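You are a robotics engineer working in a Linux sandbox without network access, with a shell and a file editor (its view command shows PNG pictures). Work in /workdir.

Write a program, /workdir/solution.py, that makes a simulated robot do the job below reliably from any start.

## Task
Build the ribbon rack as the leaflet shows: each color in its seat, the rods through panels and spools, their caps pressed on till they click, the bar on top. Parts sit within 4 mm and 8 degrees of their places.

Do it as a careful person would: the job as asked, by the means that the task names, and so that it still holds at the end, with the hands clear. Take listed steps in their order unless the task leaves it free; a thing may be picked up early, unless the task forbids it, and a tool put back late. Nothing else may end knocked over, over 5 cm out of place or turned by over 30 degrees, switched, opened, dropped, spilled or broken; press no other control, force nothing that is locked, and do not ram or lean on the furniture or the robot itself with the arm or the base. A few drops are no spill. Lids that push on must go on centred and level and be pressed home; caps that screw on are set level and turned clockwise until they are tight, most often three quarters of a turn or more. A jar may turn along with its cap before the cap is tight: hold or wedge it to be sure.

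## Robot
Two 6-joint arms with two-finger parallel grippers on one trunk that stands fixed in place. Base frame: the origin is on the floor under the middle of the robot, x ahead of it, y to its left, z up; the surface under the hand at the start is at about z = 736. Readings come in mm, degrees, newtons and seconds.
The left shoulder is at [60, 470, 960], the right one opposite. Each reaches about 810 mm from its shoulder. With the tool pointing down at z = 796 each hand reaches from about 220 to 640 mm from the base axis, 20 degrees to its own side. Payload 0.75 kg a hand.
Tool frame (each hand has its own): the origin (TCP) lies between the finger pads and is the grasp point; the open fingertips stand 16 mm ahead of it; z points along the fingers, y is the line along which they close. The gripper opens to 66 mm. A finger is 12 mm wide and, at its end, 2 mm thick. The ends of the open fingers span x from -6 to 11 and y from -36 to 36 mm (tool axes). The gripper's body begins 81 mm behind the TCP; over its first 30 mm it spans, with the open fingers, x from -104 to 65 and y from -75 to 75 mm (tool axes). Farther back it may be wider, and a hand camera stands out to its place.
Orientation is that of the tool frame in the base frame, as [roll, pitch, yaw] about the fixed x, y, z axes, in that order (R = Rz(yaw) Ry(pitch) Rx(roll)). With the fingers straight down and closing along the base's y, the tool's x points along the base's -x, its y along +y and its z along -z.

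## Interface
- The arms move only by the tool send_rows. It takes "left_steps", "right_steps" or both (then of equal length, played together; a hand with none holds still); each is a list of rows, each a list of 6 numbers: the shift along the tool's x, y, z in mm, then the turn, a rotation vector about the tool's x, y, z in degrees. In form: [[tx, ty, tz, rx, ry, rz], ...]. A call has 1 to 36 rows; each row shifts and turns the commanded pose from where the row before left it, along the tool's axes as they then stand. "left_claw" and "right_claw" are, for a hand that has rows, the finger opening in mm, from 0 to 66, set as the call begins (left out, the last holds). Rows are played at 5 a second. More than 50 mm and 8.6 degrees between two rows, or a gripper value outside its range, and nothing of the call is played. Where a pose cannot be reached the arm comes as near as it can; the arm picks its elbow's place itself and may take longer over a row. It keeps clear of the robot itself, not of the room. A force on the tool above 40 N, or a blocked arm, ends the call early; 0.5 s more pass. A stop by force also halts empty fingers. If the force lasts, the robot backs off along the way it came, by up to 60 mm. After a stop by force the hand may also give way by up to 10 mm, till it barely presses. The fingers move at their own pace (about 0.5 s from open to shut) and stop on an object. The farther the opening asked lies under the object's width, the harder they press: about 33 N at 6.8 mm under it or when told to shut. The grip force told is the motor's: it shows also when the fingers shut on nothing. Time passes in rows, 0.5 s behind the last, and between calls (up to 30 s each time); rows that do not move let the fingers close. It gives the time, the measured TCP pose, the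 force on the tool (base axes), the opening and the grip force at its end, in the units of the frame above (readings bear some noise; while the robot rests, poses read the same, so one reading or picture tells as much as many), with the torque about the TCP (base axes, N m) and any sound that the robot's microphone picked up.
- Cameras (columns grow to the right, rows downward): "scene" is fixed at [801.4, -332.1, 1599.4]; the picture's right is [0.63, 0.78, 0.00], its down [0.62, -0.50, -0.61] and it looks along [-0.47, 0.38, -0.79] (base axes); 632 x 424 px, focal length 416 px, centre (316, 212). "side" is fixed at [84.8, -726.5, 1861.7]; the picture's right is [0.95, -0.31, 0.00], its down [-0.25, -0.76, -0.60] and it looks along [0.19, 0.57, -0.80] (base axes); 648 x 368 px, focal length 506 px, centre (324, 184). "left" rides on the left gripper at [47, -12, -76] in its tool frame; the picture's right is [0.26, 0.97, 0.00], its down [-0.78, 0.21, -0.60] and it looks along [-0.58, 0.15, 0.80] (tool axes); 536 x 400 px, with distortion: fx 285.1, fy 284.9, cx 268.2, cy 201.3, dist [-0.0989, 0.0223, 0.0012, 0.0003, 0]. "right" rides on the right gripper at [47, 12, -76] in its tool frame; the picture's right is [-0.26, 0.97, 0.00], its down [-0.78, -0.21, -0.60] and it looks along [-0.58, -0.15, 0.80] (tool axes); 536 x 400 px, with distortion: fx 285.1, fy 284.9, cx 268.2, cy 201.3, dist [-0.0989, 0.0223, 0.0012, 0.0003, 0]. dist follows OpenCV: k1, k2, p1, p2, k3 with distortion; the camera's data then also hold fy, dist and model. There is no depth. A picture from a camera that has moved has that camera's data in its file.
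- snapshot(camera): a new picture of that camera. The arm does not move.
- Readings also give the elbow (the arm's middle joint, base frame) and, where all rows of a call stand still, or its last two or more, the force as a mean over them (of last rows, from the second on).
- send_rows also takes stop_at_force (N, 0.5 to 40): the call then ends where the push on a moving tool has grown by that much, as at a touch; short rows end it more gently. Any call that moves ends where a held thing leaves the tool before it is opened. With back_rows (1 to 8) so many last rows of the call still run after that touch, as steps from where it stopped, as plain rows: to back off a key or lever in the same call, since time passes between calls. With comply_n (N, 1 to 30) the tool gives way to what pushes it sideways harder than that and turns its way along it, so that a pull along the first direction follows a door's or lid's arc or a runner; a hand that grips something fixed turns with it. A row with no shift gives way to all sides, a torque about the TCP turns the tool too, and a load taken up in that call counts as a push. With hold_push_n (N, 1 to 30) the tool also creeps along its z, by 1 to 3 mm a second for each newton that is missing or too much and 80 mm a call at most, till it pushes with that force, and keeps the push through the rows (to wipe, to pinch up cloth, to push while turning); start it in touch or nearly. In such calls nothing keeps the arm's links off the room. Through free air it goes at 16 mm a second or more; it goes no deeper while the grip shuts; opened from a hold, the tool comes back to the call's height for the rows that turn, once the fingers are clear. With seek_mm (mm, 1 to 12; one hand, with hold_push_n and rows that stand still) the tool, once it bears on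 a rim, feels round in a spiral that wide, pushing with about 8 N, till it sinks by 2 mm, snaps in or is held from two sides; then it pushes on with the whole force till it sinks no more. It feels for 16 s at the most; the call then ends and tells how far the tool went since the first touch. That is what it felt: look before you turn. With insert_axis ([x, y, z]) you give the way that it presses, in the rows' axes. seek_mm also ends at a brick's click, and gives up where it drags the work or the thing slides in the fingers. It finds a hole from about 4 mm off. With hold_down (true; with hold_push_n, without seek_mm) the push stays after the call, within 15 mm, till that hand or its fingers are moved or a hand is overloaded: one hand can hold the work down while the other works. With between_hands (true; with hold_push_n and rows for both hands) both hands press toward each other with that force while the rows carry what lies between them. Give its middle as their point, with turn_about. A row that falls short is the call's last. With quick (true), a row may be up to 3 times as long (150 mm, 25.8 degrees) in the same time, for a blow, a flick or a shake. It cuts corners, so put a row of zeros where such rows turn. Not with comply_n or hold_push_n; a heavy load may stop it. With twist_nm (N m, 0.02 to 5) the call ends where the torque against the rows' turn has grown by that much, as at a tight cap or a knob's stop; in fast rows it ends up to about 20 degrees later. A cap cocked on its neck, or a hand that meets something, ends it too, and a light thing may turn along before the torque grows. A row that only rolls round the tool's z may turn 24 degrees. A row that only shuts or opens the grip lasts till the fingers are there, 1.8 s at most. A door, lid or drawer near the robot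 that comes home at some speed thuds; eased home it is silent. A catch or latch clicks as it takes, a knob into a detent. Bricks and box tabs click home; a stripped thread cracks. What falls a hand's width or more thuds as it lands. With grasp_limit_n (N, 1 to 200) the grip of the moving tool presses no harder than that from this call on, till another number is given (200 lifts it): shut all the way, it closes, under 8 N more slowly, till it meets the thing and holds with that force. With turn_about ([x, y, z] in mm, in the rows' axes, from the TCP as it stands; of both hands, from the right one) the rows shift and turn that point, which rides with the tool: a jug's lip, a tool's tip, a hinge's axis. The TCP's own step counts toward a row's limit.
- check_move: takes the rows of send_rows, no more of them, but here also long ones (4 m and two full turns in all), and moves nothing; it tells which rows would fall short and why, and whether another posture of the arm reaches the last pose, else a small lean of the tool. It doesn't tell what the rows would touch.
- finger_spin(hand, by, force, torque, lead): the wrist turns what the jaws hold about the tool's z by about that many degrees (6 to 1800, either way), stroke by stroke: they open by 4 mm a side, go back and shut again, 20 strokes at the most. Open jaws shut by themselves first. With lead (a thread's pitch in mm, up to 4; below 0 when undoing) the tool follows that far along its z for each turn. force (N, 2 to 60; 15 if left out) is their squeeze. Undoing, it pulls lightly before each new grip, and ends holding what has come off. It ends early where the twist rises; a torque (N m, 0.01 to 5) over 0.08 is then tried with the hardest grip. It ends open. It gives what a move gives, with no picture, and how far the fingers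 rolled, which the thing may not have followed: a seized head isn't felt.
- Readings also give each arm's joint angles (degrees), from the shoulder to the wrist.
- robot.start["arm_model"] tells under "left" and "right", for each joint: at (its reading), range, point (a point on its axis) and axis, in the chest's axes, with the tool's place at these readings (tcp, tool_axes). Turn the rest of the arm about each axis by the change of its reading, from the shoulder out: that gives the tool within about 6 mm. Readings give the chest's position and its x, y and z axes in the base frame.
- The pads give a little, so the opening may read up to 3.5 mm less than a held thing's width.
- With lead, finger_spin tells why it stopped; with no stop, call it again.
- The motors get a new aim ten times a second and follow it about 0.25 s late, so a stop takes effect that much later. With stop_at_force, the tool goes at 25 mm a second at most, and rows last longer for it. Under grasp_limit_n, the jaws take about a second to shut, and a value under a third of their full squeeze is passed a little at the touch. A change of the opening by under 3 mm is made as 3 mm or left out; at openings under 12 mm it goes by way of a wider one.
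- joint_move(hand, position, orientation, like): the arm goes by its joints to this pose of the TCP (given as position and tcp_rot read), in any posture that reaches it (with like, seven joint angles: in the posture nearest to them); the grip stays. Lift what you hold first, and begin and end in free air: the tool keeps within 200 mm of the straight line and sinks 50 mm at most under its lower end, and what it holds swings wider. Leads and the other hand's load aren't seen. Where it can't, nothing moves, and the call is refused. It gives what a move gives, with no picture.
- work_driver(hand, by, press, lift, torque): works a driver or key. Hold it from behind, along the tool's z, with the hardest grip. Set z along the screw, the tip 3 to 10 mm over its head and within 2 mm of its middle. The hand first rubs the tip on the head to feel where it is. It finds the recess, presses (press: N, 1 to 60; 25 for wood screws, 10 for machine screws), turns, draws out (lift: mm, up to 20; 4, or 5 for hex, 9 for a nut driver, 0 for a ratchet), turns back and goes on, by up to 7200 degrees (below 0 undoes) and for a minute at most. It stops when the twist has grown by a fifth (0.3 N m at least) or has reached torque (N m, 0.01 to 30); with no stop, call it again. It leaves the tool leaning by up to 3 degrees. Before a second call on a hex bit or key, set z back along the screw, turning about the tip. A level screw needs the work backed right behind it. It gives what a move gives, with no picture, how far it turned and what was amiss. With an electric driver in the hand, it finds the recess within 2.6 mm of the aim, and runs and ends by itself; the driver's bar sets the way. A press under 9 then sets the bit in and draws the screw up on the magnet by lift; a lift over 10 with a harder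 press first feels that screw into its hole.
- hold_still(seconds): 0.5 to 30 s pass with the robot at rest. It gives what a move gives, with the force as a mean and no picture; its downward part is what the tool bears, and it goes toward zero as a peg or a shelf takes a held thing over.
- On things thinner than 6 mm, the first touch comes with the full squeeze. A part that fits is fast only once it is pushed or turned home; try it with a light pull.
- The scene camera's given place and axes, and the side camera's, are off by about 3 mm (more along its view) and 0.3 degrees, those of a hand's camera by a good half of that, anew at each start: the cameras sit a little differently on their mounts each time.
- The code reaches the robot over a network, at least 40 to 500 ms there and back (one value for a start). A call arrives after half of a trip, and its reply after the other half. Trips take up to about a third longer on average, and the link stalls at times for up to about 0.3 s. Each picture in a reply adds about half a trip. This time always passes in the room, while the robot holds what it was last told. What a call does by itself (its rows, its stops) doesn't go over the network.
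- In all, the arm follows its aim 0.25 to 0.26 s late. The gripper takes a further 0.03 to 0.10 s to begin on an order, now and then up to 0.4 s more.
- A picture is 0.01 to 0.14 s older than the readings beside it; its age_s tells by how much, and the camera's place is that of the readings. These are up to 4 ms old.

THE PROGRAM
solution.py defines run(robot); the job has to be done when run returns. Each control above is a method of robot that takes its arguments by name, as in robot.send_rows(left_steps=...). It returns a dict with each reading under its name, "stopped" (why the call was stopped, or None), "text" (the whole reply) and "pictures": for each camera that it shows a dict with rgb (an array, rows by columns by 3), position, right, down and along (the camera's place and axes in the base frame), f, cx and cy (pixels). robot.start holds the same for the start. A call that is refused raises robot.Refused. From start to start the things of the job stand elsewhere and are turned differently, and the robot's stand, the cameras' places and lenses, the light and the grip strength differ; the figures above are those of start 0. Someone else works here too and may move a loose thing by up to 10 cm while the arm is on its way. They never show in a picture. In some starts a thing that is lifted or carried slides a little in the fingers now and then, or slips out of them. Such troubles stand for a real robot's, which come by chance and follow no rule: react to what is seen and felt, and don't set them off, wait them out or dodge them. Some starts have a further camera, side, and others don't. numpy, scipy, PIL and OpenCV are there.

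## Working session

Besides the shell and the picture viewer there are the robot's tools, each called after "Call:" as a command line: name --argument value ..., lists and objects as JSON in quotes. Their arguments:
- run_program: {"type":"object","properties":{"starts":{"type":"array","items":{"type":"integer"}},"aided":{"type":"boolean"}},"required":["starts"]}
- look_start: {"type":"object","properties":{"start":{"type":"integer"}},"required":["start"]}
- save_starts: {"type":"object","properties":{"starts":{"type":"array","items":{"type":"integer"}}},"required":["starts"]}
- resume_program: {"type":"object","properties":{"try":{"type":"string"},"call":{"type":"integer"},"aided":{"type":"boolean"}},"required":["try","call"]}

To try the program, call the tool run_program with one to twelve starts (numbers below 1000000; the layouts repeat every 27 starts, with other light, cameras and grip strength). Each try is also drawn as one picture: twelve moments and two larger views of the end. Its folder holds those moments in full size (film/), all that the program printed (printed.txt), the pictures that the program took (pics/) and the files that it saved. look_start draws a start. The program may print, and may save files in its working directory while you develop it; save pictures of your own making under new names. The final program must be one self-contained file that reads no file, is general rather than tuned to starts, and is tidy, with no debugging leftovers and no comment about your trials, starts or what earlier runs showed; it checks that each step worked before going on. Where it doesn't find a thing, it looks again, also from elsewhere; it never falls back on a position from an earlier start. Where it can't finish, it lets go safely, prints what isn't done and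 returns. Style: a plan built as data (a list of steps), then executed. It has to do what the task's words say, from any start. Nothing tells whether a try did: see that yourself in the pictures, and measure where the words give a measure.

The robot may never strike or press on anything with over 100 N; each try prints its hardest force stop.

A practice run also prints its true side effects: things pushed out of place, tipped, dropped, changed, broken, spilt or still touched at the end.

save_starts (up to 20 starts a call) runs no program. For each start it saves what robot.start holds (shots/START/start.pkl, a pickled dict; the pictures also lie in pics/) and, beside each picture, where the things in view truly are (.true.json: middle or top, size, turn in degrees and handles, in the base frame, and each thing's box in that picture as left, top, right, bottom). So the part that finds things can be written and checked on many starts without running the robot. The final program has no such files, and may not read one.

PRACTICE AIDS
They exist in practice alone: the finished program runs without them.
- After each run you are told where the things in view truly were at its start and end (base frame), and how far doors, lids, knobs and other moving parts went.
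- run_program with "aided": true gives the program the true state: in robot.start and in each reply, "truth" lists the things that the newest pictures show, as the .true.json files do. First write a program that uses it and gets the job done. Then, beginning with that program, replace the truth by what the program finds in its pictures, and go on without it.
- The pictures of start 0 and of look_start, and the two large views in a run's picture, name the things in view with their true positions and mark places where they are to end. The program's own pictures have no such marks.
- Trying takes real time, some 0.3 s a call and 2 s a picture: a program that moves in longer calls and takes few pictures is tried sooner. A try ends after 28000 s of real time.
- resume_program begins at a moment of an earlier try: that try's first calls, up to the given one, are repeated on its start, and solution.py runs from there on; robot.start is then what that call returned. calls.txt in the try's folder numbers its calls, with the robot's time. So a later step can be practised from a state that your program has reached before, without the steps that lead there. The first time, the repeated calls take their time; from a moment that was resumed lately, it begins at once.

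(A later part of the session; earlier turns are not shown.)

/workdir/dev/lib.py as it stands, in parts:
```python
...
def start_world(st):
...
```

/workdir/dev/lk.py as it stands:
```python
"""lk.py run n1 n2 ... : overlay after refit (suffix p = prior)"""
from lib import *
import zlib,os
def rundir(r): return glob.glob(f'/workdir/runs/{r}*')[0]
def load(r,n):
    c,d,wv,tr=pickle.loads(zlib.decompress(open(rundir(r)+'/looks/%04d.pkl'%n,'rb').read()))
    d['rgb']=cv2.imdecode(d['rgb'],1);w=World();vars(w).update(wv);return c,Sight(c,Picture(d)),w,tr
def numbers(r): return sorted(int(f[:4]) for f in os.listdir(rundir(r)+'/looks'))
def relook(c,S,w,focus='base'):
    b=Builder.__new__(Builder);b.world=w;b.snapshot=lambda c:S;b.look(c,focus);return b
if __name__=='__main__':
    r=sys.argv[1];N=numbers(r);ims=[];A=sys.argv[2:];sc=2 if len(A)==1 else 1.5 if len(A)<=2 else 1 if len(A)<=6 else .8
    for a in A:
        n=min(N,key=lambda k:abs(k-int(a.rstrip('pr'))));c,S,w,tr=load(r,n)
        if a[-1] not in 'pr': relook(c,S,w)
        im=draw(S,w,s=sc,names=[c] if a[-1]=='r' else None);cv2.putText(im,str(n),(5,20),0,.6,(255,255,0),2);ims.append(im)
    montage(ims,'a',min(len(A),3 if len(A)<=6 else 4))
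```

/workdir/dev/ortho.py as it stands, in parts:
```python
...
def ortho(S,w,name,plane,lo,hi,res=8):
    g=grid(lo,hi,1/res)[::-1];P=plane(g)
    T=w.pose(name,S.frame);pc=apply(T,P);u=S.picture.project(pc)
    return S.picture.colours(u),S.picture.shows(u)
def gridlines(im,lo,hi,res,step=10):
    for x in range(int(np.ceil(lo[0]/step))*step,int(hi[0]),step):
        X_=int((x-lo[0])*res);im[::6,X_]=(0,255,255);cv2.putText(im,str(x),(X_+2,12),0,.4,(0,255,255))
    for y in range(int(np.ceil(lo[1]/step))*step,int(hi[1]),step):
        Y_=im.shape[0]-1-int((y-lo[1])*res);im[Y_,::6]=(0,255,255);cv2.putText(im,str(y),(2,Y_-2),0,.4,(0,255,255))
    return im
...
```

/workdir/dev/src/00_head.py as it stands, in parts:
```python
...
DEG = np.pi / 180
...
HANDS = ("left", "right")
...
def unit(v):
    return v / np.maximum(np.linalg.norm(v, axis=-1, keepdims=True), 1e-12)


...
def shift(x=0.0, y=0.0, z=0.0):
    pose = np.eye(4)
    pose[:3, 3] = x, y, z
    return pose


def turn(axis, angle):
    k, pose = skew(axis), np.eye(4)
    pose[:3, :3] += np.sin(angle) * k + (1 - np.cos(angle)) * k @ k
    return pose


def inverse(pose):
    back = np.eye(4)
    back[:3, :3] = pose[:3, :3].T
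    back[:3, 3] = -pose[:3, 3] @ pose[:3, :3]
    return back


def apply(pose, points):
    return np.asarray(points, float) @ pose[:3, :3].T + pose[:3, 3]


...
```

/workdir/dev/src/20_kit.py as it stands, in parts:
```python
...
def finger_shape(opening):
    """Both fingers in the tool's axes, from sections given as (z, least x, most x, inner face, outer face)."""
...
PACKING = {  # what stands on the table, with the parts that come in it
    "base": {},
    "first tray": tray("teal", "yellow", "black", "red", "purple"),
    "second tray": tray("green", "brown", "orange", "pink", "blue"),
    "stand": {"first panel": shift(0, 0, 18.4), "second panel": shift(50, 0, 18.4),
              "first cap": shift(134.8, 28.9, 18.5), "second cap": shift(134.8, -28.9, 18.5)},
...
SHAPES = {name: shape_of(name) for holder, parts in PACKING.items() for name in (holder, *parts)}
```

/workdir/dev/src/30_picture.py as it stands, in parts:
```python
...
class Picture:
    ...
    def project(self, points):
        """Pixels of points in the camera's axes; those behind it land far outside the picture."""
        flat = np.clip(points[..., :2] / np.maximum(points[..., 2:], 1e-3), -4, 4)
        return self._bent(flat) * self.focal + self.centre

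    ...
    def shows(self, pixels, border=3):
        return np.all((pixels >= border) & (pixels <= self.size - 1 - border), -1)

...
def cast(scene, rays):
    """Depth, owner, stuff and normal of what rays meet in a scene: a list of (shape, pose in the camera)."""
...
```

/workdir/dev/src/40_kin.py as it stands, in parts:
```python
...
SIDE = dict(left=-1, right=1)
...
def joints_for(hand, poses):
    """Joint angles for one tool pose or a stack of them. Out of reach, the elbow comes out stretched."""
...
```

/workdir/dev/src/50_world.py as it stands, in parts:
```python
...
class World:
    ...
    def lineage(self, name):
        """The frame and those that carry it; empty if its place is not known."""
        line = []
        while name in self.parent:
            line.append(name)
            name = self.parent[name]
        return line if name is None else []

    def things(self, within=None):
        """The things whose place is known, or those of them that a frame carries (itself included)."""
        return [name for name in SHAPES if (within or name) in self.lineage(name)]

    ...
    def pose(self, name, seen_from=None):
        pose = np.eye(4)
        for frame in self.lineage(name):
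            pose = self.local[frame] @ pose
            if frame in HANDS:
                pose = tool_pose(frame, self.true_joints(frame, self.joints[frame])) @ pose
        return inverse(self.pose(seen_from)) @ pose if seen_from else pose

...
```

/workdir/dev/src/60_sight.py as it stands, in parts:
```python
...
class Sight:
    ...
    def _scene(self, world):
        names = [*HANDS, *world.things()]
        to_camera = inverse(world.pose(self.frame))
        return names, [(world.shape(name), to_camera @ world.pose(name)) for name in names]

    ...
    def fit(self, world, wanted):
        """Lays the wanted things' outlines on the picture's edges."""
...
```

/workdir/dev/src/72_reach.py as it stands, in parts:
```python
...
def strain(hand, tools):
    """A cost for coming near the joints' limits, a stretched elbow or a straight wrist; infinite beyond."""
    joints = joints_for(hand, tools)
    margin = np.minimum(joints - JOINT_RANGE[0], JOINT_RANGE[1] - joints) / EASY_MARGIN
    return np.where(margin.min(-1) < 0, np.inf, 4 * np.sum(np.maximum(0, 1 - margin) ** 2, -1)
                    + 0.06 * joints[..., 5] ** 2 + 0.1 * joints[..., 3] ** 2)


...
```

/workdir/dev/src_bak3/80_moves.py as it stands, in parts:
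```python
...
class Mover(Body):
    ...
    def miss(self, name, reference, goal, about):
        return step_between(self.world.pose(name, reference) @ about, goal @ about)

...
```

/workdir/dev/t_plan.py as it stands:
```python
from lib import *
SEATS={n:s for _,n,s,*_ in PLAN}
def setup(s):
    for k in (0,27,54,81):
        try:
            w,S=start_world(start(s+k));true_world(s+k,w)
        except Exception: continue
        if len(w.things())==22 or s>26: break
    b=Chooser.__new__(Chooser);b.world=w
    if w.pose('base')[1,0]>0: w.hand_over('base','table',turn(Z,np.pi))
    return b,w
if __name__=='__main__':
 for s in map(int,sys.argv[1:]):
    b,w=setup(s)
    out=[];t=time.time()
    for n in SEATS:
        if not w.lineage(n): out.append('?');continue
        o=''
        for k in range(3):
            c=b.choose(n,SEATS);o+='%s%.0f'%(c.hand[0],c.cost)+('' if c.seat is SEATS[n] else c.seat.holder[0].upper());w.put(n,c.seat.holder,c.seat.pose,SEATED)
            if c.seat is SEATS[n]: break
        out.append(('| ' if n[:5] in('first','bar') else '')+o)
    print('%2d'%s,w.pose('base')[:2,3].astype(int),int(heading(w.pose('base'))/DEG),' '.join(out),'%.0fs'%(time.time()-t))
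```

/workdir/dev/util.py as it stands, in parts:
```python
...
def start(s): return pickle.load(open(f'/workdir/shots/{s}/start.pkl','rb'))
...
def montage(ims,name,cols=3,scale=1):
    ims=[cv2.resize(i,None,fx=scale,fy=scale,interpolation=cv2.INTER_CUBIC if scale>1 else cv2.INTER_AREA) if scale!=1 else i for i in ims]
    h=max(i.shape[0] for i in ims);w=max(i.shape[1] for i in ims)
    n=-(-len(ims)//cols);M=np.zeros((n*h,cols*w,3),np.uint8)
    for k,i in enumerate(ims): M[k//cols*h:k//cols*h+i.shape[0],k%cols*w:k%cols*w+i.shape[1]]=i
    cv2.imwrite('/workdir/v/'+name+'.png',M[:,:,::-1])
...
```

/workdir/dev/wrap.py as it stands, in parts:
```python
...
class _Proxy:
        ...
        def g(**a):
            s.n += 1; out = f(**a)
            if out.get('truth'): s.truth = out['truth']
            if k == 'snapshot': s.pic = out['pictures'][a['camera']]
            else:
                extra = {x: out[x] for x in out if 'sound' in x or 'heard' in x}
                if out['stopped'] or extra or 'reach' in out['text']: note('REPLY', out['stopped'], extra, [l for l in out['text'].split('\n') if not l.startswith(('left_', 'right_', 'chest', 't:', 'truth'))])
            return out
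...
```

View /workdir/v/a.png

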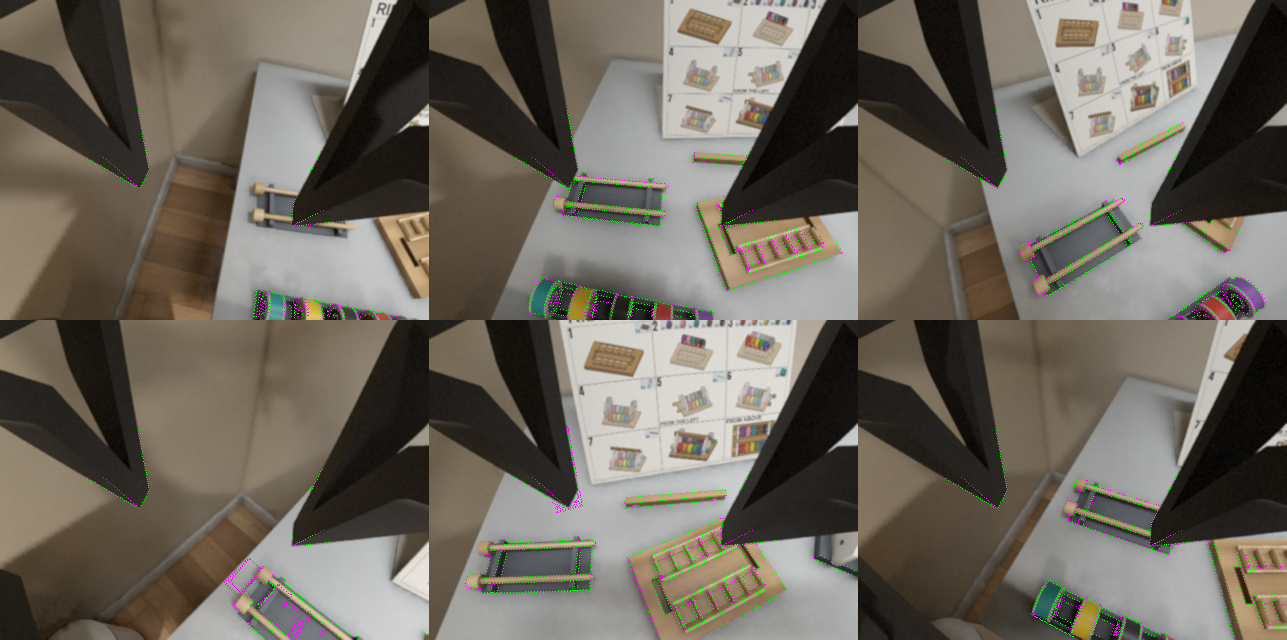

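```bash
cd /workdir/dev; export OMP_NUM_THREADS=1 OPENBLAS_NUM_THREADS=1
python - <<'E'
s=open('lk.py').read()
s=s.replace("vars(w).update(wv);return","vars(w).update(wv)\n    if 'printer' not in w.slot: w.slot['printer']=np.arange(6)+len(w.covariance);w.covariance=np.pad(w.covariance,(0,6))\n    return")
open('lk.py','w').write(s)
E
cat > t_lo.py <<'E'
from t_plan import *
def lo(hand,x,y,z,yaw,lean): return shift(x,-SIDE[hand]*y,z)@turn(Z,-SIDE[hand]*yaw*DEG)@turn(Y,np.pi-lean*DEG)
C=[c for c in itertools.product((280,340,400,460),(120,200,280,360,440),(1010,1060),(-40,-20,0,20),(0,-12,-24)) if strain('left',lo('left',*c))<1.2]
print(len(C));pts=[];w0,S=start_world(start(0))
for s in list(range(27))+[28,57,70]:
    try: b,w=setup(s)
    except Exception: continue
    for n in PACKING:
        if n=='printer' and w.lineage('stand'): P=apply(w.pose('stand'),(135,0,0))+(40,-160,0);T=shift(*P)
        elif w.lineage(n): T=w.pose(n)
        else: continue
        l,h=SHAPES[n].corners.min(0)-15,SHAPES[n].corners.max(0)+15
        pts.append(apply(T,[(x,y,20) for x in np.linspace(l[0],h[0],6) for y in np.linspace(l[1],h[1],3)]))
pts=np.array(pts);V=[]
for c in C:
    v=[]
    for h in HANDS:
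        M=w0.local[h+' camera'];pc=apply(inverse(lo(h,*c)@M),pts.reshape(-1,3));ok=S[h].picture.shows(S[h].picture.project(pc))&(cast([(finger_shape(66),inverse(M))],unit(pc))[1]<0)
        v.append(ok.reshape(len(pts),-1).mean(1))
    V.append(np.max(v,0))
V=np.array(V);miss=np.ones(len(pts));best=np.zeros(len(pts))
for k in range(6):
    i=np.argmin((miss*(1-.85*V**3)).mean(1));miss=miss*(1-.85*V[i]**3);best=np.maximum(best,V[i]);print(C[i],miss.mean(),np.percentile(best,(0,5,25)),joints_for('left',lo('left',*C[i]))/DEG)
E
python t_lo.py &
cat > o6.py <<'E'
from ortho import *
ims=[]
for kind,lo,hi,res in (('rod',(-25,-15),(180,15),7),('cap',(-25,-15),(25,15),7)):
  C=[]
  for r in ('018_start0','018_start2','018_start5','019_start0'):
    for n in numbers(r):
        c,S,w,tr=load(r,n)
        if c not in HANDS: continue
        for name in ('first '+kind,'second '+kind):
            if w.parent.get(name) not in('cradle','stand'): continue
            e=w.pose(S.frame,name)[:3,3];pc=apply(w.pose(name,S.frame),[(x,0,12) for x in np.linspace(lo[0]+8,hi[0]-8,6)]);u=S.picture.project(pc);d=e-((lo[0]+hi[0])/2,0,0)
            if S.picture.shows(u).all() and not (cast(S._scene(w)[1][:2],unit(pc))[1]>=0).any(): C.append((np.hypot(d[1],d[2])**2/np.linalg.norm(d)**3,r,n,name))
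  C.sort(reverse=True);row=[]
  for q,r,n,name in C[:8:2]:
    c,S,w,tr=load(r,n);S.fit(w,w.things(w.parent[name]));e=w.pose(S.frame,name)[:3,3];v=unit(np.cross(e,X));print(r,n,q,w.local[name][:3,3])
    im,ok=ortho(S,w,name,lambda g:g[...,:1]*X+g[...,1:]*v,lo,hi,res);row.append(gridlines(im.astype(np.uint8),lo,hi,res,10))
  ims+=row if kind=='rod' else [np.hstack(row)]
montage(ims,'a',1)
E
python o6.py; wait
```

```text
360
(280, 120, 1060, -40, -12) 0.46165209190672163 [0.   0.41 0.67] [ 56.24  19.17  64.78   3.5  107.55  16.96]
(280, 200, 1060, 20, -12) 0.19544224297473312 [0.   0.78 0.89] [44.64  0.86 89.84 10.86 94.42 64.99]
(280, 280, 1060, -40, -12) 0.09652417421153282 [0.06 0.83 0.94] [ 40.71  -5.16  96.83   0.15 100.33   0.72]
(280, 200, 1060, 20, -12) 0.052676210176112834 [0.06 0.83 0.94] [44.64  0.86 89.84 10.86 94.42 64.99]
(340, 120, 1060, -40, 0) 0.031777649398920006 [0.06 0.89 0.96] [51.34 18.16 65.48 -0.   96.36 11.34]
(280, 360, 1060, 0, -12) 0.016647661864916615 [0.06 0.91 1.  ] [ 22.81 -14.25 106.17   4.68  99.14  23.11]
018_start0 20 0.002651886010395326 [ -0.03 -25.76  20.75]
018_start0 20 0.002533907517042839 [-0.01 26.06 20.72]
018_start2 14 0.0023692393782206007 [  0.02 -25.91  20.8 ]
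018_start2 20 0.002240057274027971 [ 0.05 26.12 20.84]
019_start0 300 0.0039549651738326665 [134.86 -28.65  18.24]
019_start0 300 0.003858402150968428 [134.75  29.05  18.5 ]
019_start0 305 0.0037783765603280855 [134.74  29.07  18.49]
018_start2 247 0.002654707936658249 [134.82  28.98  18.53]
```

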